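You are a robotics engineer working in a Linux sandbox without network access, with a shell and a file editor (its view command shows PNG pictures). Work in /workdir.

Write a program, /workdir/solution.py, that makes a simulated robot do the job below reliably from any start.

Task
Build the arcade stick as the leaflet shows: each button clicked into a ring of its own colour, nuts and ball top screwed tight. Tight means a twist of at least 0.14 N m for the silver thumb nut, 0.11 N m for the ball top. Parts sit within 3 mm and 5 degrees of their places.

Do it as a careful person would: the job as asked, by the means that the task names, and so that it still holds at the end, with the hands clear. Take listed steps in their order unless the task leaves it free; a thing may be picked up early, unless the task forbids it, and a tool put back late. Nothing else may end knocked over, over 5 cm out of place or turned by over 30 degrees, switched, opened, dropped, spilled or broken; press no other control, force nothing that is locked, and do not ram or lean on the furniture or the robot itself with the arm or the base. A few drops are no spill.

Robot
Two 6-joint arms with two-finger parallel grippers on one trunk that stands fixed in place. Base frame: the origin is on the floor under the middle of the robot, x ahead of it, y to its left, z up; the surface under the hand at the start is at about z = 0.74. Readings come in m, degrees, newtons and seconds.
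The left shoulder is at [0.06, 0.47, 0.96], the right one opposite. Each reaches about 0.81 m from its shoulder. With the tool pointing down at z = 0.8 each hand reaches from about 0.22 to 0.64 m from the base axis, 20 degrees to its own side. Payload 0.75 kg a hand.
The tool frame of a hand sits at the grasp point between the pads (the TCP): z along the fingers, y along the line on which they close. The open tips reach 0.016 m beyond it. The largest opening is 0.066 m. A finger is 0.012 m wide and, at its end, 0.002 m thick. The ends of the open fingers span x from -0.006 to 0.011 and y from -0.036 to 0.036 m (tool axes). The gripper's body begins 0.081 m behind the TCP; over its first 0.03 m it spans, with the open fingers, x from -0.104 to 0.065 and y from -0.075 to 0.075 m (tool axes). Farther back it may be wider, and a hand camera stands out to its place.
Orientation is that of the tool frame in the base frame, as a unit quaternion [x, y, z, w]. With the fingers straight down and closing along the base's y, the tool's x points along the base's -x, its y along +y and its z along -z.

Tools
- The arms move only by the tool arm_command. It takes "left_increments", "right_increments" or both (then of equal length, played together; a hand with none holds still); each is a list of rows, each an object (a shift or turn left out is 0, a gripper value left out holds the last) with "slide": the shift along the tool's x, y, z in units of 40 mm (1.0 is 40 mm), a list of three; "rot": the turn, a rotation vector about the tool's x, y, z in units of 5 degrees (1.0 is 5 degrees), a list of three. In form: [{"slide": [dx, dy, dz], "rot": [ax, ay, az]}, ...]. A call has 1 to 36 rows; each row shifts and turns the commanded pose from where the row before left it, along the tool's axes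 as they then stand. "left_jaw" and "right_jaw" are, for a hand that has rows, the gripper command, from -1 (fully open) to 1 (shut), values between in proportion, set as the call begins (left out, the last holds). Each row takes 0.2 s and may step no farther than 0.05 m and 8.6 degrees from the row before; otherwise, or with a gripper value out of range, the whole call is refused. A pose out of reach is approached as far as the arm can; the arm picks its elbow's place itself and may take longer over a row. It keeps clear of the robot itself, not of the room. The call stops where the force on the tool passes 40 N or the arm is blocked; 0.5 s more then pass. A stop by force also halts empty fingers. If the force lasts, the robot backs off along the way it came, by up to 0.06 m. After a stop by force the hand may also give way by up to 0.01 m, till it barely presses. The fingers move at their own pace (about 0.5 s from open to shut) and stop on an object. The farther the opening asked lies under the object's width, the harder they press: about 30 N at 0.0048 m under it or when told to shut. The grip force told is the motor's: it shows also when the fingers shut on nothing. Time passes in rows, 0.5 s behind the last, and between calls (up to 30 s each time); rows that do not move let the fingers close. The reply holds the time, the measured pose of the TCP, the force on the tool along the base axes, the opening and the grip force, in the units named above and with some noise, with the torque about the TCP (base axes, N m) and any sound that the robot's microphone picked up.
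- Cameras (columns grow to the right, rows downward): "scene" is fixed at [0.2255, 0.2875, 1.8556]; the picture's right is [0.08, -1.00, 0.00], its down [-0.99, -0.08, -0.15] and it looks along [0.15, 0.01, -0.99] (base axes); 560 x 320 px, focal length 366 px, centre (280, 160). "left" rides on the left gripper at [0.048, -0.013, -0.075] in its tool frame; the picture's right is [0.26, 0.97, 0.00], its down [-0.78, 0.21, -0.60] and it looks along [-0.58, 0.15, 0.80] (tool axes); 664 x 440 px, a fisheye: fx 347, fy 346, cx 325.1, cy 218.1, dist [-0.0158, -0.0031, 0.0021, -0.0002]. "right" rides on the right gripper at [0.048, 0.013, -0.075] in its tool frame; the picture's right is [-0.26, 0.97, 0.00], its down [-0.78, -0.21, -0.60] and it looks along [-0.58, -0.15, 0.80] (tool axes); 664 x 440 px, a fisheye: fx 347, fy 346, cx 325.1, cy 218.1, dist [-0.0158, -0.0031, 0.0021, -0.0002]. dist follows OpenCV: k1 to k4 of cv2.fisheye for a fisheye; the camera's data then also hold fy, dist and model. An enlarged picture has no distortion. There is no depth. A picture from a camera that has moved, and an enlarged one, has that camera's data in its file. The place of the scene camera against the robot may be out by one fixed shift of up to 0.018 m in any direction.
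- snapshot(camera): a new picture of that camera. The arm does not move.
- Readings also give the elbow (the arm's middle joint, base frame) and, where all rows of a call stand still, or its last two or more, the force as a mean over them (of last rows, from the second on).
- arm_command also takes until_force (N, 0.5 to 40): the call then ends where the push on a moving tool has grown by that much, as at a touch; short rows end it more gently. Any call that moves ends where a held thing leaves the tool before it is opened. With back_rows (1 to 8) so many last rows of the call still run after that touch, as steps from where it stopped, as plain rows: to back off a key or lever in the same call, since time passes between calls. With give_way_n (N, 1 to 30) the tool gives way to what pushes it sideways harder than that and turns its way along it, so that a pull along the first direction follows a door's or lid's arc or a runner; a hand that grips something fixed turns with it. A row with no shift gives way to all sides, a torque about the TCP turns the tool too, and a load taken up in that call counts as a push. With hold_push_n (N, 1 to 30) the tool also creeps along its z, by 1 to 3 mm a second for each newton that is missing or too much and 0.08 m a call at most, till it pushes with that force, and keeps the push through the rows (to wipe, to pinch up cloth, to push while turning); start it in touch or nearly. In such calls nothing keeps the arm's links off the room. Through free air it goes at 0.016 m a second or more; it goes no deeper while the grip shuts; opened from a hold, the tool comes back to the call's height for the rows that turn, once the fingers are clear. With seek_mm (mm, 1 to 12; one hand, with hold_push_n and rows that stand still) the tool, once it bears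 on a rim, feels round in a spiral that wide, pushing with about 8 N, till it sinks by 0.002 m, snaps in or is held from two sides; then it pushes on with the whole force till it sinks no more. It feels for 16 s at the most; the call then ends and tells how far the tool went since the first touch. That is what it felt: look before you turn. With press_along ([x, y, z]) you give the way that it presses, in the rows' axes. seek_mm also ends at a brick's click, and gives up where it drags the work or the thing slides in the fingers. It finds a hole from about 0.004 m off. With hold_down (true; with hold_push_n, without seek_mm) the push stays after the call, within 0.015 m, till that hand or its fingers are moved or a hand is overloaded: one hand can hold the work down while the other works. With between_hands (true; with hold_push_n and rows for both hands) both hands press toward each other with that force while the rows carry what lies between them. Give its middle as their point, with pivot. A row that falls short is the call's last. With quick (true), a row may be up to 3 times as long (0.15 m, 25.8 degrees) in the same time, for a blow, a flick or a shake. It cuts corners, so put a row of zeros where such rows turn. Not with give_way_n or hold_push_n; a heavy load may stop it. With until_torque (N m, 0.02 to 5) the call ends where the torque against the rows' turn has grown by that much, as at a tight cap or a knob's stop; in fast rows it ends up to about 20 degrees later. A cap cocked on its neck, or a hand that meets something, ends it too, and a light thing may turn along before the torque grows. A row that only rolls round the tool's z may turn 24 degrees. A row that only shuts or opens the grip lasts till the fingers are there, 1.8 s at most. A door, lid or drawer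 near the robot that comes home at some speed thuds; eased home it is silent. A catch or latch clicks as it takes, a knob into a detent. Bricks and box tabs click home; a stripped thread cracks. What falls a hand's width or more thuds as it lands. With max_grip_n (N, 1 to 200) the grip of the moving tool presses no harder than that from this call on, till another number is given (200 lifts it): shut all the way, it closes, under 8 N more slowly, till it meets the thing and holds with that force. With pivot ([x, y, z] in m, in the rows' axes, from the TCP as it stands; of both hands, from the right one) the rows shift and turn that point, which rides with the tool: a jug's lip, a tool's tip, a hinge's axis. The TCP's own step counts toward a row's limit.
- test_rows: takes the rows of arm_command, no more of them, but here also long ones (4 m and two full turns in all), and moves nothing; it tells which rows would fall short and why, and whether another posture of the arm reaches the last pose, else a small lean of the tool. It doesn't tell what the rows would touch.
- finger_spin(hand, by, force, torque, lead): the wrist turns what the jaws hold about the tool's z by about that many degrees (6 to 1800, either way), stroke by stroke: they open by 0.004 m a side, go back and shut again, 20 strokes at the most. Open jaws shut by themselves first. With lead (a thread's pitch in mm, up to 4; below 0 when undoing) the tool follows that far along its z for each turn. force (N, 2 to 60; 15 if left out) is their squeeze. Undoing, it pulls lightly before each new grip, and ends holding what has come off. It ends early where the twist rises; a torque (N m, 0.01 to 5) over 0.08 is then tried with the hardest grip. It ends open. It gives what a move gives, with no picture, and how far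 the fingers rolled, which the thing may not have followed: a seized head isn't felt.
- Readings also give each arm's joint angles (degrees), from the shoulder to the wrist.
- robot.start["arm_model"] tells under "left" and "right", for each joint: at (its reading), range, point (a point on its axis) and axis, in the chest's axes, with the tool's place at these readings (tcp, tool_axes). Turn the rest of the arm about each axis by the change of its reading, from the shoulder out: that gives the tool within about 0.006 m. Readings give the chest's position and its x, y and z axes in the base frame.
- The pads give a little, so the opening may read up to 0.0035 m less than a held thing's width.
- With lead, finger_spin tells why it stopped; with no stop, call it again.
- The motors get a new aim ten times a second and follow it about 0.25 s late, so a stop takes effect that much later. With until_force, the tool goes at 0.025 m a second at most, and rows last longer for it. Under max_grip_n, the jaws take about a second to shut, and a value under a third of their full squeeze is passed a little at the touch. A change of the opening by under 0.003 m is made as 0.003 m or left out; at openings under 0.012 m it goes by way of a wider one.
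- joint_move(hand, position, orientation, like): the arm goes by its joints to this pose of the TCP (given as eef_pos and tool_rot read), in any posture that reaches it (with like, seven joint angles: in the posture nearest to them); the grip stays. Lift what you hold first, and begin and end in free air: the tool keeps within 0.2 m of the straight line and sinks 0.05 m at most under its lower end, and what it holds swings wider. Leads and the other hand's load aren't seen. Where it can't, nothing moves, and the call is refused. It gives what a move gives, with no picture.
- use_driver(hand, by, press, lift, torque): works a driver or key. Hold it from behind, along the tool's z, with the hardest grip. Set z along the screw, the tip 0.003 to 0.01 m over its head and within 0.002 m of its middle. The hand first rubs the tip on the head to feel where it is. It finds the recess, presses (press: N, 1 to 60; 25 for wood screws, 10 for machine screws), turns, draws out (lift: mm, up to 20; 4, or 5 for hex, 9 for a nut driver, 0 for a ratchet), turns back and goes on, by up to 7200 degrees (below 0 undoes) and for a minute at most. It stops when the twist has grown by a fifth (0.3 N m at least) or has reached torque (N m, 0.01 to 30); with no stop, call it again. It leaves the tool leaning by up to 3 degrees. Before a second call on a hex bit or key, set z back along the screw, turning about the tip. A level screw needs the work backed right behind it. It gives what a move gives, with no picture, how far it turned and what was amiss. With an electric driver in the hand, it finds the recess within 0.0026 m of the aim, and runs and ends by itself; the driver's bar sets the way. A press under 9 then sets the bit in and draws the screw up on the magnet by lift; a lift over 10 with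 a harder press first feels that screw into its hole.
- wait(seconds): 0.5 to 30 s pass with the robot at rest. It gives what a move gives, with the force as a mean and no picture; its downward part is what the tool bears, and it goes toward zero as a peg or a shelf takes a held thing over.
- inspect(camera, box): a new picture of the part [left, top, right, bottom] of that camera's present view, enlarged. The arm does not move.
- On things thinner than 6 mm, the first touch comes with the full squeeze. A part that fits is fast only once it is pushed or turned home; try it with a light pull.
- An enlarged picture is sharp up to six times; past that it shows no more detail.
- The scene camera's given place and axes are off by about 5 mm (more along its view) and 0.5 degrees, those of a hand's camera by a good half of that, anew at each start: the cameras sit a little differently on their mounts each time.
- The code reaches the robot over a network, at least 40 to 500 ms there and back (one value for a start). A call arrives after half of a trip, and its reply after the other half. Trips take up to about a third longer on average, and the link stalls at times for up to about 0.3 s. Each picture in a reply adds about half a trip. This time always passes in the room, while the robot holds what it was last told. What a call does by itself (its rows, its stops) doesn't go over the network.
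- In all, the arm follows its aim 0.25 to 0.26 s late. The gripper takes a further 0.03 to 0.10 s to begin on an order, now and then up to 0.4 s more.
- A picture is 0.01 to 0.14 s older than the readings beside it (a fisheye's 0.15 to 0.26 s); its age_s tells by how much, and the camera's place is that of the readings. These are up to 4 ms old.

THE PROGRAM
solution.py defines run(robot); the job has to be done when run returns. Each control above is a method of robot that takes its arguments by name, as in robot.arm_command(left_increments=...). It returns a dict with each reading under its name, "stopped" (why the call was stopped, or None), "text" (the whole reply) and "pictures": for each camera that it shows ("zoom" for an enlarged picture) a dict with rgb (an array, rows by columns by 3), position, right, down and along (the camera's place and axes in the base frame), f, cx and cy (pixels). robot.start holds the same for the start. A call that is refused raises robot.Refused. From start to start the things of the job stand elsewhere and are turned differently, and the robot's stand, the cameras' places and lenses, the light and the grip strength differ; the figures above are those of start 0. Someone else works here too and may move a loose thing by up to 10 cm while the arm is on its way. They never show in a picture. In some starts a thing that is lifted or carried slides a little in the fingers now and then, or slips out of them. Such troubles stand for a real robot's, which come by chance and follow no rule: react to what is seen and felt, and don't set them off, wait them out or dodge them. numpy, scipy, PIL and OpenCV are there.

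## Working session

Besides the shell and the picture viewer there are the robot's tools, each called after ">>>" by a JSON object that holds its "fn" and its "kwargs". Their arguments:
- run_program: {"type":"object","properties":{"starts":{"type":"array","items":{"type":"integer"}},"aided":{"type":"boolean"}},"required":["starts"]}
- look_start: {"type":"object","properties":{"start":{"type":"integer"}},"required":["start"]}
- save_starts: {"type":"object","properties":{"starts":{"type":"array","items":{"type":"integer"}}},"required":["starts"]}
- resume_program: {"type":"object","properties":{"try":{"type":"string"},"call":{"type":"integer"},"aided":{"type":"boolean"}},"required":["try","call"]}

Start 0 reads:
time: 0.0
left_eef_pos: [0.4026, 0.3168, 1.0577]
left_tool_rot: [0.001, 1.0, 0.004, -0.007]
left_wrist_force: [0.4, 0.0, -0.3]
left_ft_torque: [-0.01, 0.01, 0.0]
left_gripper_width: 0.0661
left_gripper_force: 0.0
left_joint angles: [24.2, 3.7, 0.0, 86.0, -0.1, 91.3, 24.1]
left_elbow: [0.132, 0.438, 1.256]
right_eef_pos: [0.3439, -0.0725, 0.9673]
right_tool_rot: [-0.003, 1.0, -0.006, -0.006]
right_wrist_force: [-0.2, 0.1, 0.0]
right_ft_torque: [0.0, -0.06, 0.04]
right_gripper_width: 0.0661
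right_gripper_force: 0.1
right_joint angles: [54.4, 28.0, 0.0, 67.7, 0.2, 85.3, 54.0]
right_elbow: [0.1729, -0.313, 1.1969]
chest position: [-0.0002, 0.0001, 0.9601]
chest axes: [[1.0, 0.0, 0.0], [0.0, 1.0, 0.0], [0.0, 0.0, 1.0]]
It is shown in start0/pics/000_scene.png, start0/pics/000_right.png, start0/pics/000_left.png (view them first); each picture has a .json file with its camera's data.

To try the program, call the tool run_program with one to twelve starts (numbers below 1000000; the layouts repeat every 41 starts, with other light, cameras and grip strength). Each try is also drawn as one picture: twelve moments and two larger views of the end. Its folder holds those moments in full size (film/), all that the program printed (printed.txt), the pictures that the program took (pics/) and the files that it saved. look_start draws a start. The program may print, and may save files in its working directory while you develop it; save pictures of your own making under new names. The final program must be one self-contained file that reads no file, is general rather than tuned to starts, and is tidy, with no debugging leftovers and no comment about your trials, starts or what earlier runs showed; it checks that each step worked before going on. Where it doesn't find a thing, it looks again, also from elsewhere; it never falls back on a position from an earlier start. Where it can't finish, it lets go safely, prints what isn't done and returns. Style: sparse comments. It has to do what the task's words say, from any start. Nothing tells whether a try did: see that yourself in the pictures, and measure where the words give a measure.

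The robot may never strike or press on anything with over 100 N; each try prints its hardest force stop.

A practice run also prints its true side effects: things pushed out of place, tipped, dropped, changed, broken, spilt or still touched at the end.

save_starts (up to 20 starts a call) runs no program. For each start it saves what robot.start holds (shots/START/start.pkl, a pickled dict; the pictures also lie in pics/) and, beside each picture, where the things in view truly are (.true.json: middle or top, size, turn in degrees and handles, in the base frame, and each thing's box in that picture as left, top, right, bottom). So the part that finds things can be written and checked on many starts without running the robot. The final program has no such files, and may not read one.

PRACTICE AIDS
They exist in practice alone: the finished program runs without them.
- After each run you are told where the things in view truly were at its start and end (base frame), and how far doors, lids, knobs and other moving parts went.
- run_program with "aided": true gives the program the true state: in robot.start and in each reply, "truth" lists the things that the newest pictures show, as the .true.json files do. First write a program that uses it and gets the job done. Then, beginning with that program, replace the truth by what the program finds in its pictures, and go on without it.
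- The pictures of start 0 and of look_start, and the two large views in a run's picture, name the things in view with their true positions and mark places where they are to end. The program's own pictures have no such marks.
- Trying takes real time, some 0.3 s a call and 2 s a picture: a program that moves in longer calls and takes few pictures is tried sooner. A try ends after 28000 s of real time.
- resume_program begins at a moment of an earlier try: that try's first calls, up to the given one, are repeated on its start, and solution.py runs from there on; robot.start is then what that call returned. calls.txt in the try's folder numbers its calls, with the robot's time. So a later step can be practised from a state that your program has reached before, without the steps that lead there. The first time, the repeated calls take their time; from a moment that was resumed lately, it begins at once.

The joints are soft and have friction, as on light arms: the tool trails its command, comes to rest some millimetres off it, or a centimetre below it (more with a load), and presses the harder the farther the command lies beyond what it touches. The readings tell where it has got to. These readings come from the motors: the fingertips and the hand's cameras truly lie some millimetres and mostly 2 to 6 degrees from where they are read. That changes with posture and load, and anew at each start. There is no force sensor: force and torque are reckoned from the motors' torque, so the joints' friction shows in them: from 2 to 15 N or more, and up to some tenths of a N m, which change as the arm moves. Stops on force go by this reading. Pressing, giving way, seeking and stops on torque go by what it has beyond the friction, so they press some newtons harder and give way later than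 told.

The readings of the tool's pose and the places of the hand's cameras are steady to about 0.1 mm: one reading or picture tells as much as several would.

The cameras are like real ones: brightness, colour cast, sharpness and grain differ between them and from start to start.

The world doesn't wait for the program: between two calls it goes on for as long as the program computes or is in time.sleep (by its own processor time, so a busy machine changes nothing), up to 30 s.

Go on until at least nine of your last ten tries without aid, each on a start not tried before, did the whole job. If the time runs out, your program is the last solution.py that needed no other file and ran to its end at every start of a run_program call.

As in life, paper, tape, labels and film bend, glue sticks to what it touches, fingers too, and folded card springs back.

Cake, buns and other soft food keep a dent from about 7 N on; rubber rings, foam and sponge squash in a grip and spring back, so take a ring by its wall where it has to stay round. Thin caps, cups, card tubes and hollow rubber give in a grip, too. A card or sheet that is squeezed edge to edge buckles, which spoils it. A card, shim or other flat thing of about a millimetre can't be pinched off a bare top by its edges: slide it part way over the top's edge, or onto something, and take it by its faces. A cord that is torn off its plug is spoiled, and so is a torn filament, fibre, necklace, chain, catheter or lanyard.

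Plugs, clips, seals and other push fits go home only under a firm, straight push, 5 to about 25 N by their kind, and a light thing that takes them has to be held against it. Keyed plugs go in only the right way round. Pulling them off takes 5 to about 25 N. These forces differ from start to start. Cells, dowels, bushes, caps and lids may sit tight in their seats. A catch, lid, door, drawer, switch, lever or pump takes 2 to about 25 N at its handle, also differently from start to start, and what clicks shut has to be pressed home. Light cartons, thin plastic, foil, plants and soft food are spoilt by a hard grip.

```bash
cd /workdir; ls -laR . | head -50; cat start0/pics/*.json; nproc; free -g; python3 -V; pip list 2>/dev/null | head -60
```

```text
.:
total 16
drwxr-xr-x  4 agent agent 4096 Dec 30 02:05 .
drwxr-xr-x 22 root  root  4096 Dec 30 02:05 ..
drwxr-xr-x  2 agent agent 4096 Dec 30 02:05 pics
drwxr-xr-x  3 agent agent 4096 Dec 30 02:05 start0

./pics:
total 8
drwxr-xr-x 2 agent agent 4096 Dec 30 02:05 .
drwxr-xr-x 4 agent agent 4096 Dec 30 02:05 ..

./start0:
total 12
drwxr-xr-x 3 agent agent 4096 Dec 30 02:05 .
drwxr-xr-x 4 agent agent 4096 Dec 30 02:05 ..
drwxr-xr-x 2 agent agent 4096 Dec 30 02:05 pics

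./start0/pics:
total 1052
drwxr-xr-x 2 agent agent   4096 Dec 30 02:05 .
drwxr-xr-x 3 agent agent   4096 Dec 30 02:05 ..
-rw-r--r-- 1 agent agent    274 Jan  1  1970 000_left.json
-rw-r--r-- 1 agent agent 452634 Jan  1  1970 000_left.png
-rw-r--r-- 1 agent agent    277 Jan  1  1970 000_right.json
-rw-r--r-- 1 agent agent 342310 Jan  1  1970 000_right.png
-rw-r--r-- 1 agent agent    197 Jan  1  1970 000_scene.json
-rw-r--r-- 1 agent agent 256761 Jan  1  1970 000_scene.png
{"position": [0.3553, 0.3022, 1.1329], "right": [-0.2546, 0.967, 0.0101], "down": [0.785, 0.2006, 0.5861], "along": [0.5648, 0.1571, -0.8101], "f": 347.0, "cx": 325.1, "cy": 218.1, "fy": 346.0, "dist": [-0.0158, -0.0031, 0.0021, -0.0002], "model": "fisheye", "age_s": 0.197}{"position": [0.2963, -0.0588, 1.0418], "right": [0.251, 0.9678, -0.0166], "down": [0.7843, -0.1933, 0.5895], "along": [0.5674, -0.161, -0.8075], "f": 347.0, "cx": 325.1, "cy": 218.1, "fy": 346.0, "dist": [-0.0158, -0.0031, 0.0021, -0.0002], "model": "fisheye", "age_s": 0.244}{"position": [0.2255, 0.2875, 1.8556], "right": [0.0819, -0.9966, 0.0], "down": [-0.9855, -0.081, -0.1494], "along": [0.1489, 0.0122, -0.9888], "f": 366.1, "cx": 280.0, "cy": 160.0, "age_s": 0.046}2
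               total        used        free      shared  buff/cache   available
Mem:               3           0           3           0           0           3
Swap:              0           0           0
Python 3.13.15
```

View /workdir/start0/pics/000_scene.png

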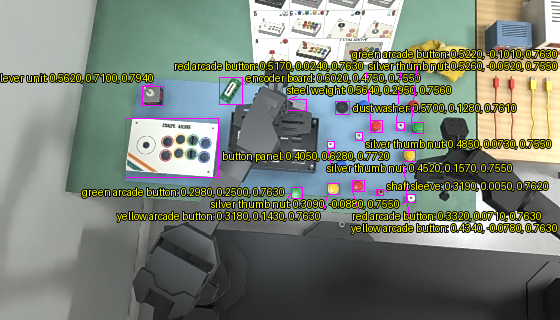

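View /workdir/start0/pics/000_right.png

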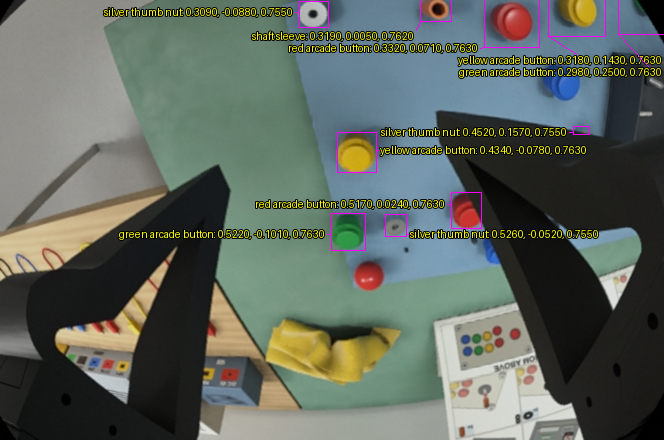

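View /workdir/start0/pics/000_left.png

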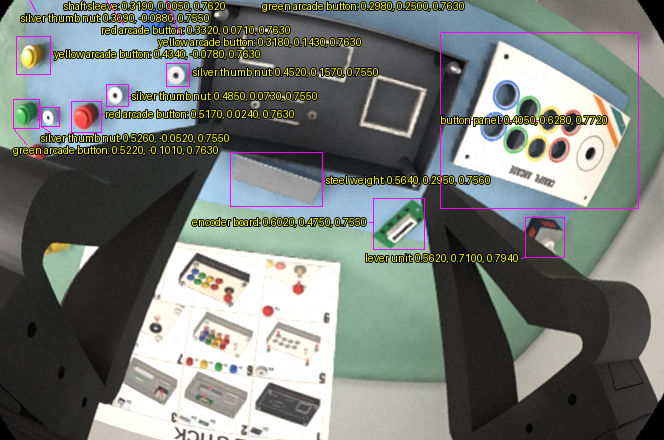

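>>> {"fn": "save_starts", "kwargs": {"starts": [0,1,2,3,4,5,6,7,8,9,10,11,12,13,14,15,16,17,18,19]}}

```text
shots/0: start.pkl, pics/000_scene.true.json, pics/000_right.true.json, pics/000_left.true.json
shots/1: start.pkl, pics/000_scene.true.json, pics/000_right.true.json, pics/000_left.true.json
shots/2: start.pkl, pics/000_scene.true.json, pics/000_right.true.json, pics/000_left.true.json
shots/3: start.pkl, pics/000_scene.true.json, pics/000_right.true.json, pics/000_left.true.json
shots/4: start.pkl, pics/000_scene.true.json, pics/000_right.true.json, pics/000_left.true.json
shots/5: start.pkl, pics/000_scene.true.json, pics/000_right.true.json, pics/000_left.true.json
shots/6: start.pkl, pics/000_scene.true.json, pics/000_right.true.json, pics/000_left.true.json
shots/7: start.pkl, pics/000_scene.true.json, pics/000_right.true.json, pics/000_left.true.json
shots/8: start.pkl, pics/000_scene.true.json, pics/000_right.true.json, pics/000_left.true.json
shots/9: start.pkl, pics/000_scene.true.json, pics/000_right.true.json, pics/000_left.true.json
shots/10: start.pkl, pics/000_scene.true.json, pics/000_right.true.json, pics/000_left.true.json
shots/11: start.pkl, pics/000_scene.true.json, pics/000_right.true.json, pics/000_left.true.json
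shots/12: start.pkl, pics/000_scene.true.json, pics/000_right.true.json, pics/000_left.true.json
shots/13: start.pkl, pics/000_scene.true.json, pics/000_right.true.json, pics/000_left.true.json
shots/14: start.pkl, pics/000_scene.true.json, pics/000_right.true.json, pics/000_left.true.json
shots/15: start.pkl, pics/000_scene.true.json, pics/000_right.true.json, pics/000_left.true.json
shots/16: start.pkl, pics/000_scene.true.json, pics/000_right.true.json, pics/000_left.true.json
shots/17: start.pkl, pics/000_scene.true.json, pics/000_right.true.json, pics/000_left.true.json
shots/18: start.pkl, pics/000_scene.true.json, pics/000_right.true.json, pics/000_left.true.json
shots/19: start.pkl, pics/000_scene.true.json, pics/000_right.true.json, pics/000_left.true.json
```

>>> {"fn": "look_start", "kwargs": {"start": 1}}

```text
time: 0.0
left_eef_pos: [0.3608, 0.2088, 1.0044]
left_tool_rot: [0.001, 1.0, 0.005, -0.007]
left_wrist_force: [-0.6, -0.2, 0.9]
left_ft_torque: [-0.01, -0.01, -0.03]
left_gripper_width: 0.066
left_gripper_force: 0.1
left_joint angles: [40.9, 8.9, 0.0, 89.4, 0.1, 82.7, 40.8]
left_elbow: [0.1388, 0.401, 1.247]
right_eef_pos: [0.3477, -0.0592, 1.0189]
right_tool_rot: [-0.002, 1.0, -0.007, -0.004]
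right_wrist_force: [-0.6, -0.9, -0.2]
right_ft_torque: [0.02, 0.0, 0.03]
right_gripper_width: 0.066
right_gripper_force: 0.1
right_joint angles: [55.0, 31.3, 0.0, 52.4, 0.0, 97.3, 54.8]
right_elbow: [0.1792, -0.3011, 1.185]
chest position: [0.0001, 0.0001, 0.96]
chest axes: [[1.0, 0.0004, 0.0], [-0.0004, 1.0, 0.0], [0.0, 0.0, 1.0]]
pictures: runs/002_start1/pics/000_scene.png, runs/002_start1/pics/000_right.png, runs/002_start1/pics/000_left.png
```

```bash
cd /workdir; ls shots/0 shots/0/pics; python3 -c "
import json,pickle
for c in ['scene']:
    d=json.load(open('shots/0/pics/000_%s.true.json'%c))
    print(type(d))
    for t in (d if isinstance(d,list) else d.items()): print(t)
s=pickle.load(open('shots/0/start.pkl','rb'))
for k,v in s.items():
    if k!='pictures': print(k, v)
for c,p in s['pictures'].items(): print(c,{k:(v if k!='rgb' else v.shape) for k,v in p.items()})
"; python3 -c "import numpy,scipy,cv2,PIL;print(numpy.__version__,scipy.__version__,cv2.__version__,PIL.__version__)"
```

```text
shots/0:
pics
start.pkl

shots/0/pics:
000_left.json
000_left.png
000_left.true.json
000_right.json
000_right.png
000_right.true.json
000_scene.json
000_scene.png
000_scene.true.json
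<class 'dict'>
('time_s', 0.0)
('things', [{'name': 'steel weight', 'centre': [0.564, 0.295, 0.756], 'size': [0.11, 0.034, 0.016], 'yaw': 81.0, 'tilt': 0, 'foot_top_z': [0.748, 0.764], 'box': [287, 99, 306, 110]}, {'name': 'encoder board', 'centre': [0.602, 0.475, 0.755], 'size': [0.08, 0.038, 0.015], 'yaw': 154.0, 'tilt': 0, 'foot_top_z': [0.748, 0.763], 'box': [219, 77, 242, 104]}, {'name': 'lever unit', 'centre': [0.562, 0.71, 0.794], 'size': [0.052, 0.052, 0.093], 'yaw': -85.0, 'tilt': 0, 'foot_top_z': [0.748, 0.841], 'box': [142, 86, 163, 105]}, {'name': 'button panel', 'centre': [0.405, 0.628, 0.772], 'size': [0.26, 0.16, 0.004], 'yaw': -90.0, 'tilt': 0, 'foot_top_z': [0.77, 0.774], 'box': [125, 118, 218, 177]}, {'name': 'dust washer', 'centre': [0.57, 0.128, 0.761], 'size': [0.04, 0.04, 0.003], 'yaw': 90.0, 'tilt': 0, 'foot_top_z': [0.76, 0.763], 'box': [335, 101, 349, 114]}, {'name': 'shaft sleeve', 'centre': [0.319, 0.005, 0.762], 'size': [0.015, 0.015, 0.029], 'yaw': 149.0, 'tilt': 0, 'foot_top_z': [0.748, 0.777], 'box': [376, 189, 383, 195]}, {'name': 'silver thumb nut', 'centre': [0.452, 0.157, 0.755], 'size': [0.022, 0.021, 0.014], 'yaw': -133.0, 'tilt': 0, 'foot_top_z': [0.748, 0.762], 'box': [327, 141, 334, 148]}, {'name': 'silver thumb nut', 'centre': [0.485, 0.073, 0.755], 'size': [0.022, 0.021, 0.014], 'yaw': 90.0, 'tilt': 0, 'foot_top_z': [0.748, 0.762], 'box': [355, 132, 362, 140]}, {'name': 'silver thumb nut', 'centre': [0.526, -0.052, 0.755], 'size': [0.022, 0.021, 0.014], 'yaw': 16.0, 'tilt': 0, 'foot_top_z': [0.748, 0.762], 'box': [396, 122, 404, 130]}, {'name': 'silver thumb nut', 'centre': [0.309, -0.088, 0.755], 'size': [0.022, 0.021, 0.014], 'yaw': 110.0, 'tilt': 0, 'foot_top_z': [0.748, 0.762], 'box': [406, 194, 415, 202]}, {'name': 'red arcade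 button', 'centre': [0.332, 0.071, 0.763], 'size': [0.033, 0.033, 0.03], 'yaw': 156.0, 'tilt': 0, 'foot_top_z': [0.748, 0.778], 'box': [352, 180, 364, 191]}, {'name': 'red arcade button', 'centre': [0.517, 0.024, 0.763], 'size': [0.033, 0.033, 0.03], 'yaw': -63.0, 'tilt': 0, 'foot_top_z': [0.748, 0.778], 'box': [370, 120, 382, 132]}, {'name': 'yellow arcade button', 'centre': [0.318, 0.143, 0.763], 'size': [0.033, 0.033, 0.03], 'yaw': -155.0, 'tilt': 0, 'foot_top_z': [0.748, 0.778], 'box': [327, 183, 339, 194]}, {'name': 'yellow arcade button', 'centre': [0.434, -0.078, 0.763], 'size': [0.033, 0.033, 0.03], 'yaw': 44.0, 'tilt': 0, 'foot_top_z': [0.748, 0.778], 'box': [403, 150, 415, 161]}, {'name': 'green arcade button', 'centre': [0.522, -0.101, 0.763], 'size': [0.033, 0.033, 0.03], 'yaw': -94.0, 'tilt': 0, 'foot_top_z': [0.748, 0.778], 'box': [411, 122, 423, 133]}, {'name': 'green arcade button', 'centre': [0.298, 0.25, 0.763], 'size': [0.033, 0.033, 0.03], 'yaw': -123.0, 'tilt': 0, 'foot_top_z': [0.748, 0.778], 'box': [291, 187, 302, 198]}])
stopped None
text time: 0.0
left_eef_pos: [0.4026, 0.3168, 1.0577]
left_tool_rot: [0.001, 1.0, 0.004, -0.007]
left_wrist_force: [0.4, 0.0, -0.3]
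left_ft_torque: [-0.01, 0.01, 0.0]
left_gripper_width: 0.0661
left_gripper_force: 0.0
left_joint angles: [24.2, 3.7, 0.0, 86.0, -0.1, 91.3, 24.1]
left_elbow: [0.132, 0.438, 1.256]
right_eef_pos: [0.3439, -0.0725, 0.9673]
right_tool_rot: [-0.003, 1.0, -0.006, -0.006]
right_wrist_force: [-0.2, 0.1, 0.0]
right_ft_torque: [0.0, -0.06, 0.04]
right_gripper_width: 0.0661
right_gripper_force: 0.1
right_joint angles: [54.4, 28.0, 0.0, 67.7, 0.2, 85.3, 54.0]
right_elbow: [0.1729, -0.313, 1.1969]
chest position: [-0.0002, 0.0001, 0.9601]
chest axes: [[1.0, 0.0, 0.0], [0.0, 1.0, 0.0], [0.0, 0.0, 1.0]]
time 0.0
left_eef_pos [0.4026, 0.3168, 1.0577]
left_tool_rot [0.001, 1.0, 0.004, -0.007]
left_wrist_force [0.4, 0.0, -0.3]
left_ft_torque [-0.01, 0.01, 0.0]
left_gripper_width 0.0661
left_gripper_force 0.0
left_joint angles [24.2, 3.7, 0.0, 86.0, -0.1, 91.3, 24.1]
left_elbow [0.132, 0.438, 1.256]
right_eef_pos [0.3439, -0.0725, 0.9673]
right_tool_rot [-0.003, 1.0, -0.006, -0.006]
right_wrist_force [-0.2, 0.1, 0.0]
right_ft_torque [0.0, -0.06, 0.04]
right_gripper_width 0.0661
right_gripper_force 0.1
right_joint angles [54.4, 28.0, 0.0, 67.7, 0.2, 85.3, 54.0]
right_elbow [0.1729, -0.313, 1.1969]
chest position [-0.0002, 0.0001, 0.9601]
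chest axes [[1.0, 0.0, 0.0], [0.0, 1.0, 0.0], [0.0, 0.0, 1.0]]
arm_model {'left': {'at': [24.15, 3.66, 0.0, 85.97, -0.05, 91.34, 24.05], 'range': [[-175.0, 175.0], [-104.0, 70.0], [0.0, 0.0], [2.0, 178.0], [-175.0, 175.0], [-105.0, 126.0], [-175.0, 175.0]], 'point': [[0.06, 0.47, -0.048], [0.06, 0.47, 0.0], [0.06, 0.47, 0.0], [0.1317, 0.4378, 0.2956], [0.3142, 0.356, 0.2969], [0.4054, 0.3151, 0.2975], [0.4039, 0.3159, 0.1928]], 'axis': [[0.0, 0.0, -1.0], [0.4092, 0.9124, 0.0], [0.0, 0.0, 0.0], [0.4092, 0.9124, 0.0], [-0.9124, 0.4092, -0.0065], [0.4092, 0.9124, 0.0009], [0.015, -0.0077, 0.9999]], 'slides': [False, False, False, False, False, False, False], 'tcp': [0.4025, 0.3166, 0.0978], 'tool_axes': [[-0.9999, 0.0009, 0.0142], [0.001, 1.0, 0.0077], [-0.0142, 0.0077, -0.9999]]}, 'right': {'at': [54.41, 28.01, 0.0, 67.73, 0.17, 85.26, 54.05], 'range': [[-175.0, 175.0], [-104.0, 70.0], [0.0, 0.0], [2.0, 178.0], [-175.0, 175.0], [-105.0, 126.0], [-175.0, 175.0]], 'point': [[0.06, -0.47, -0.0481], [0.06, -0.47, 0.0], [0.06, -0.47, 0.0], [0.1726, -0.3127, 0.2369], [0.2884, -0.1508, 0.2169], [0.3463, -0.0699, 0.2069], [0.345, -0.0712, 0.1021]], 'axis': [[0.0, 0.0, 1.0], [-0.8132, 0.582, 0.0], [0.0, 0.0, 0.0], [-0.8132, 0.582, 0.0], [0.579, 0.8091, -0.1], [-0.8131, 0.5822, 0.0029], [-0.0125, -0.0126, -0.9998]], 'slides': [False, False, False, False, False, False, False], 'tcp': [0.3439, -0.0724, 0.0072], 'tool_axes': [[-0.9999, -0.0053, 0.0118], [-0.0054, 0.9999, -0.0125], [-0.0117, -0.0125, -0.9999]]}}
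scene {'position': array([0.2255, 0.2875, 1.8556]), 'right': array([ 0.0819, -0.9966,  0.    ]), 'down': array([-0.9855, -0.081 , -0.1494]), 'along': array([ 0.1489,  0.0122, -0.9888]), 'f': 366.1, 'cx': 280.0, 'cy': 160.0, 'age_s': 0.046, 'rgb': (320, 560, 3)}
right {'position': array([ 0.2963, -0.0588,  1.0418]), 'right': array([ 0.251 ,  0.9678, -0.0166]), 'down': array([ 0.7843, -0.1933,  0.5895]), 'along': array([ 0.5674, -0.161 , -0.8075]), 'f': 347.0, 'cx': 325.1, 'cy': 218.1, 'fy': 346.0, 'dist': array([-0.0158, -0.0031,  0.0021, -0.0002]), 'model': 'fisheye', 'age_s': 0.244, 'rgb': (440, 664, 3)}
left {'position': array([0.3553, 0.3022, 1.1329]), 'right': array([-0.2546,  0.967 ,  0.0101]), 'down': array([0.785 , 0.2006, 0.5861]), 'along': array([ 0.5648,  0.1571, -0.8101]), 'f': 347.0, 'cx': 325.1, 'cy': 218.1, 'fy': 346.0, 'dist': array([-0.0158, -0.0031,  0.0021, -0.0002]), 'model': 'fisheye', 'age_s': 0.197, 'rgb': (440, 664, 3)}
2.3.5 1.16.1 4.12.0 12.3.0
```

View /workdir/runs/002_start1/pics/000_scene.png

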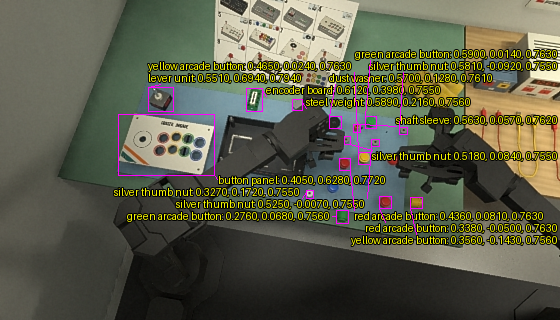

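```bash
cd /workdir; cat > solution.py <<'EOF'
import numpy as np
from PIL import Image
def run(robot):
    s=robot.start
    print([k for k in dir(robot) if not k.startswith('_')])
    print(s.get('truth'))
    r=robot.inspect(camera='scene', box=[245,0,385,80])
    print(r['text']); print({k:{a:(b if a!='rgb' else b.shape) for a,b in v.items()} for k,v in r['pictures'].items()})
    r=robot.joint_move(hand='left', position=[0.62,0.28,0.98], orientation=[0,1,0,0])
    print(r['text'])
    r=robot.joint_move(hand='right', position=[0.3,-0.4,1.0], orientation=[0,1,0,0])
    print(r['text'])
    # camera looks ahead: turn the hand
    r=robot.snapshot(camera='left')
    print(r['text'])
    r=robot.inspect(camera='left', box=[150,100,500,400])
    print(r['text']); print({k:{a:(b if a!='rgb' else b.shape) for a,b in v.items()} for k,v in r['pictures'].items()})
    r=robot.joint_move(hand='left', position=[0.2,0.8,1.1], orientation=[0,1,0,0])
    print(r['text'])
    r=robot.snapshot(camera='scene')
    r=robot.inspect(camera='scene', box=[245,0,385,80])
    r=robot.inspect(camera='scene', box=[115,70,255,190])
    r=robot.inspect(camera='scene', box=[215,70,335,190])
    r=robot.inspect(camera='scene', box=[300,90,440,210])
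EOF
```

```text
(no output)
```

>>> {"fn": "run_program", "kwargs": {"starts": [0], "aided": true}}

```text
start 0: the program crashed; ended at 0 s after 2 calls; force stops 0; side effects: none; picture: runs/003_start0/film.png
truly, at the start (base frame, m): steel weight middle [0.564, 0.295, 0.756], turned 81.0 degrees; encoder board middle [0.602, 0.475, 0.755], turned 154.0 degrees; lever unit middle [0.562, 0.71, 0.794], turned -85.0 degrees; button panel middle [0.405, 0.628, 0.772], turned -90.0 degrees; dust washer middle [0.57, 0.128, 0.761], turned 90.0 degrees; shaft sleeve middle [0.319, 0.005, 0.762], turned 149.0 degrees; silver thumb nut middle [0.452, 0.157, 0.755], turned -133.0 degrees; silver thumb nut middle [0.485, 0.073, 0.755], turned 90.0 degrees; silver thumb nut middle [0.526, -0.052, 0.755], turned 16.0 degrees; silver thumb nut middle [0.309, -0.088, 0.755], turned 110.0 degrees; red arcade button middle [0.332, 0.071, 0.763], turned 156.0 degrees; red arcade button middle [0.517, 0.024, 0.763], turned -63.0 degrees; yellow arcade button middle [0.318, 0.143, 0.763], turned -155.0 degrees; yellow arcade button middle [0.434, -0.078, 0.763], turned 44.0 degrees; green arcade button middle [0.522, -0.101, 0.763], turned -94.0 degrees; green arcade button middle [0.298, 0.25, 0.763], turned -123.0 degrees
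truly, at the end (base frame, m): steel weight middle [0.564, 0.295, 0.756], turned 81.0 degrees; encoder board middle [0.602, 0.475, 0.755], turned 154.0 degrees; lever unit middle [0.562, 0.71, 0.794], turned -85.0 degrees; button panel middle [0.405, 0.628, 0.772], turned -90.0 degrees; dust washer middle [0.57, 0.128, 0.761], turned 90.0 degrees; shaft sleeve middle [0.319, 0.005, 0.762], turned 149.0 degrees; silver thumb nut middle [0.452, 0.157, 0.755], turned -133.0 degrees; silver thumb nut middle [0.485, 0.073, 0.755], turned 90.0 degrees; silver thumb nut middle [0.526, -0.052, 0.755], turned 16.0 degrees; silver thumb nut middle [0.309, -0.088, 0.755], turned 110.0 degrees; red arcade button middle [0.332, 0.071, 0.763], turned 156.0 degrees; red arcade button middle [0.517, 0.024, 0.763], turned -63.0 degrees; yellow arcade button middle [0.318, 0.143, 0.763], turned -155.0 degrees; yellow arcade button middle [0.434, -0.078, 0.763], turned 44.0 degrees; green arcade button middle [0.522, -0.101, 0.763], turned -94.0 degrees; green arcade button middle [0.298, 0.25, 0.763], turned -123.0 degrees
.015, 0.029], 'yaw': 149.0, 'tilt': 0, 'foot_top_z': [0.748, 0.777]}, {'name': 'silver thumb nut', 'centre': [0.452, 0.157, 0.755], 'size': [0.022, 0.021, 0.014], 'yaw': -133.0, 'tilt': 0, 'foot_top_z': [0.748, 0.762]}, {'name': 'silver thumb nut', 'centre': [0.485, 0.073, 0.755], 'size': [0.022, 0.021, 0.014], 'yaw': 90.0, 'tilt': 0, 'foot_top_z': [0.748, 0.762]}, {'name': 'silver thumb nut', 'centre': [0.526, -0.052, 0.755], 'size': [0.022, 0.021, 0.014], 'yaw': 16.0, 'tilt': 0, 'foot_top_z': [0.748, 0.762]}, {'name': 'silver thumb nut', 'centre': [0.309, -0.088, 0.755], 'size': [0.022, 0.021, 0.014], 'yaw': 110.0, 'tilt': 0, 'foot_top_z': [0.748, 0.762]}, {'name':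 'red arcade button', 'centre': [0.332, 0.071, 0.763], 'size': [0.033, 0.033, 0.03], 'yaw': 156.0, 'tilt': 0, 'foot_top_z': [0.748, 0.778]}, {'name': 'red arcade button', 'centre': [0.517, 0.024, 0.763], 'size': [0.033, 0.033, 0.03], 'yaw': -63.0, 'tilt': 0, 'foot_top_z': [0.748, 0.778]}, {'name': 'yellow arcade button', 'centre': [0.318, 0.143, 0.763], 'size': [0.033, 0.033, 0.03], 'yaw': -155.0, 'tilt': 0, 'foot_top_z': [0.748, 0.778]}, {'name': 'yellow arcade button', 'centre': [0.434, -0.078, 0.763], 'size': [0.033, 0.033, 0.03], 'yaw': 44.0, 'tilt': 0, 'foot_top_z': [0.748, 0.778]}, {'name': 'green arcade button', 'centre': [0.522, -0.101, 0.763], 'size': [0.033, 0.033, 0.03], 'yaw': -94.0, 'tilt': 0, 'foot_top_z': [0.748, 0.778]}, {'name': 'green arcade button', 'centre': [0.298, 0.25, 0.763], 'size': [0.033, 0.033, 0.03], 'yaw': -123.0, 'tilt': 0, 'foot_top_z': [0.748, 0.778]}]
4.00 times; it has an f, cx and cy of its own
{'zoom': {'position': array([0.2255, 0.2875, 1.8556]), 'right': array([ 0.0819, -0.9966,  0.    ]), 'down': array([-0.9855, -0.081 , -0.1494]), 'along': array([ 0.1489,  0.0122, -0.9888]), 'f': 1464.2, 'cx': 140.0, 'cy': 640.0, 'age_s': 0.039, 'rgb': (320, 560, 3)}}
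Traceback (most recent call last):
  File "solution.py", line 9, in run
    r=robot.joint_move(hand='left', position=[0.62,0.28,0.98], orientation=[0,1,0,0])
Refused: it found no way there; nothing moved
```

```bash
cd /workdir; cat > solution.py <<'EOF'
import numpy as np
from PIL import Image
def run(robot):
    s=robot.start
    def T(f,**k):
        try:
            r=f(**k); print(r['text']); return r
        except robot.Refused as e: print('refused',k,e)
    T(robot.joint_move,hand='right', position=[0.3,-0.4,1.0], orientation=[0,1,0,0])
    T(robot.joint_move,hand='left', position=[0.25,0.85,1.05], orientation=[0,1,0,0])
    r=robot.snapshot(camera='scene')
    r=robot.inspect(camera='scene', box=[245,0,385,80])
    r=robot.inspect(camera='scene', box=[115,70,255,190])
    r=robot.inspect(camera='scene', box=[215,70,335,190])
    r=robot.inspect(camera='scene', box=[300,90,440,210])
    from scipy.spatial.transform import Rotation as R
    q=(R.from_euler('y',-25,degrees=True)*R.from_quat([0,1,0,0])).as_quat()
    T(robot.joint_move,hand='left', position=[0.64,0.27,0.95], orientation=list(q))
    r=robot.snapshot(camera='left')
    T(robot.joint_move,hand='left', position=[0.58,0.27,0.90], orientation=[0,1,0,0])
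    r=robot.snapshot(camera='left')
    r=robot.inspect(camera='left', box=[150,150,500,400])
    print(r['text']); print({k:{a:(b if a!='rgb' else b.shape) for a,b in v.items()} for k,v in r['pictures'].items()})
EOF
```

```text
(no output)
```

>>> {"fn": "run_program", "kwargs": {"starts": [0]}}

```text
start 0: the program ran to its end; ended at 9 s after 12 calls; force stops 0; side effects: none; picture: runs/004_start0/film.png
truly, at the start (base frame, m): steel weight middle [0.564, 0.295, 0.756], turned 81.0 degrees; encoder board middle [0.602, 0.475, 0.755], turned 154.0 degrees; lever unit middle [0.562, 0.71, 0.794], turned -85.0 degrees; button panel middle [0.405, 0.628, 0.772], turned -90.0 degrees; dust washer middle [0.57, 0.128, 0.761], turned 90.0 degrees; shaft sleeve middle [0.319, 0.005, 0.762], turned 149.0 degrees; silver thumb nut middle [0.452, 0.157, 0.755], turned -133.0 degrees; silver thumb nut middle [0.485, 0.073, 0.755], turned 90.0 degrees; silver thumb nut middle [0.526, -0.052, 0.755], turned 16.0 degrees; silver thumb nut middle [0.309, -0.088, 0.755], turned 110.0 degrees; red arcade button middle [0.332, 0.071, 0.763], turned 156.0 degrees; red arcade button middle [0.517, 0.024, 0.763], turned -63.0 degrees; yellow arcade button middle [0.318, 0.143, 0.763], turned -155.0 degrees; yellow arcade button middle [0.434, -0.078, 0.763], turned 44.0 degrees; green arcade button middle [0.522, -0.101, 0.763], turned -94.0 degrees; green arcade button middle [0.298, 0.25, 0.763], turned -123.0 degrees
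truly, at the end (base frame, m): steel weight middle [0.564, 0.295, 0.756], turned 81.0 degrees; encoder board middle [0.602, 0.475, 0.755], turned 154.0 degrees; lever unit middle [0.562, 0.71, 0.794], turned -85.0 degrees; button panel middle [0.405, 0.628, 0.772], turned -90.0 degrees; dust washer middle [0.57, 0.128, 0.761], turned 90.0 degrees; shaft sleeve middle [0.319, 0.005, 0.762], turned 149.0 degrees; silver thumb nut middle [0.452, 0.157, 0.755], turned -133.0 degrees; silver thumb nut middle [0.485, 0.073, 0.755], turned 90.0 degrees; silver thumb nut middle [0.526, -0.052, 0.755], turned 16.0 degrees; silver thumb nut middle [0.309, -0.088, 0.755], turned 110.0 degrees; red arcade button middle [0.332, 0.071, 0.763], turned 156.0 degrees; red arcade button middle [0.517, 0.024, 0.763], turned -63.0 degrees; yellow arcade button middle [0.318, 0.143, 0.763], turned -155.0 degrees; yellow arcade button middle [0.434, -0.078, 0.763], turned 44.0 degrees; green arcade button middle [0.522, -0.101, 0.763], turned -94.0 degrees; green arcade button middle [0.298, 0.25, 0.763], turned -123.0 degrees
f_pos: [0.2496, 0.8478, 1.0429]
left_tool_rot: [-0.001, 1.0, -0.008, -0.002]
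left_wrist_force: [-1.3, -2.8, -0.9]
left_ft_torque: [0.01, 0.0, -0.02]
left_gripper_width: 0.0661
left_gripper_force: 0.1
left_joint angles: [-63.4, 13.1, 0.0, 76.2, 0.2, 91.7, -63.4]
left_elbow: [0.1161, 0.583, 1.2389]
right_eef_pos: [0.2998, -0.3997, 0.9958]
right_tool_rot: [-0.002, 1.0, -0.002, -0.01]
right_wrist_force: [2.6, 0.6, 0.0]
right_ft_torque: [0.0, 0.04, 0.04]
right_gripper_width: 0.0661
right_gripper_force: 0.1
right_joint angles: [16.2, -18.4, 0.0, 121.5, 0.1, 78.2, 16.0]
right_elbow: [0.023, -0.4812, 1.2629]
chest position: [-0.0002, 0.0001, 0.9601]
chest axes: [[1.0, 0.0001, 0.0], [-0.0001, 1.0, 0.0], [0.0, 0.0, 1.0]]
time: 7.2
left_eef_pos: [0.6349, 0.2692, 0.9392]
left_tool_rot: [0.004, 0.979, 0.002, 0.202]
left_wrist_force: [-3.0, 2.0, -1.0]
left_ft_torque: [-0.01, 0.09, 0.08]
left_gripper_width: 0.0661
left_gripper_force: 0.0
left_joint angles: [22.1, 39.5, 0.0, 56.4, -9.8, 62.8, 24.4]
left_elbow: [0.279, 0.3809, 1.1541]
right_eef_pos: [0.2994, -0.3998, 0.9956]
right_tool_rot: [-0.001, 1.0, -0.002, -0.01]
right_wrist_force: [1.5, 0.6, 1.2]
right_ft_torque: [-0.02, 0.03, -0.01]
right_gripper_width: 0.0661
right_gripper_force: 0.0
right_joint angles: [16.2, -18.5, 0.0, 121.6, 0.1, 78.1, 16.0]
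right_elbow: [0.023, -0.4812, 1.2629]
chest position: [-0.0002, 0.0001, 0.9601]
chest axes: [[1.0, -0.0001, 0.0], [0.0001, 1.0, 0.0], [0.0, 0.0, 1.0]]
time: 8.5
left_eef_pos: [0.5767, 0.2697, 0.8915]
left_tool_rot: [-0.001, 1.0, 0.006, -0.009]
left_wrist_force: [-4.8, 1.8, -0.7]
left_ft_torque: [0.01, -0.04, -0.02]
left_gripper_width: 0.0661
left_gripper_force: 0.0
left_joint angles: [21.3, 47.0, 0.0, 48.8, -0.3, 85.4, 21.4]
left_elbow: [0.3021, 0.3762, 1.121]
right_eef_pos: [0.2993, -0.3998, 0.9955]
right_tool_rot: [-0.001, 1.0, -0.002, -0.01]
right_wrist_force: [1.8, 0.3, 0.2]
right_ft_torque: [-0.01, 0.09, -0.03]
right_gripper_width: 0.0661
right_gripper_force: 0.0
right_joint angles: [16.2, -18.5, 0.0, 121.6, 0.2, 78.1, 16.0]
right_elbow: [0.023, -0.4812, 1.2629]
chest position: [-0.0002, 0.0001, 0.9601]
chest axes: [[1.0, 0.0, 0.0], [0.0, 1.0, 0.0], [0.0, 0.0, 1.0]]
1.53 times; it has an f, cx and cy of its own
{'zoom': {'position': array([0.5301, 0.2548, 0.9669]), 'right': array([-0.2567,  0.9664,  0.0163]), 'down': array([0.7877, 0.1995, 0.5828]), 'along': array([ 0.56  ,  0.1625, -0.8124]), 'f': 530.4, 'cx': 332.1, 'cy': 217.0, 'age_s': 0.2, 'rgb': (664, 664, 3)}}
```

```bash
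cd /workdir; ls runs/004_start0 runs/004_start0/pics runs/004_start0/film; cat runs/004_start0/calls.txt
```

```text
runs/004_start0:
calls.txt
film
film.png
pics
printed.txt
solution.py

runs/004_start0/film:
00_0s.png
01_0s.png
02_0s.png
03_4s.png
04_4s.png
05_4s.png
06_4s.png
07_4s.png
08_4s.png
09_9s.png
10_9s.png
11_9s.png

runs/004_start0/pics:
000_left.json
000_left.png
000_right.json
000_right.png
000_scene.json
000_scene.png
003_scene.json
003_scene.png
004_zoom.json
004_zoom.png
005_zoom.json
005_zoom.png
006_zoom.json
006_zoom.png
007_zoom.json
007_zoom.png
009_left.json
009_left.png
011_left.json
011_left.png
012_zoom.json
012_zoom.png
1 1.8 s joint_move
2 4.3 s joint_move
3 4.3 s snapshot
4 4.4 s inspect
5 4.5 s inspect
6 4.5 s inspect
7 4.6 s inspect
8 7.2 s joint_move
9 7.3 s snapshot
10 8.5 s joint_move
11 8.6 s snapshot
12 8.6 s inspect
```

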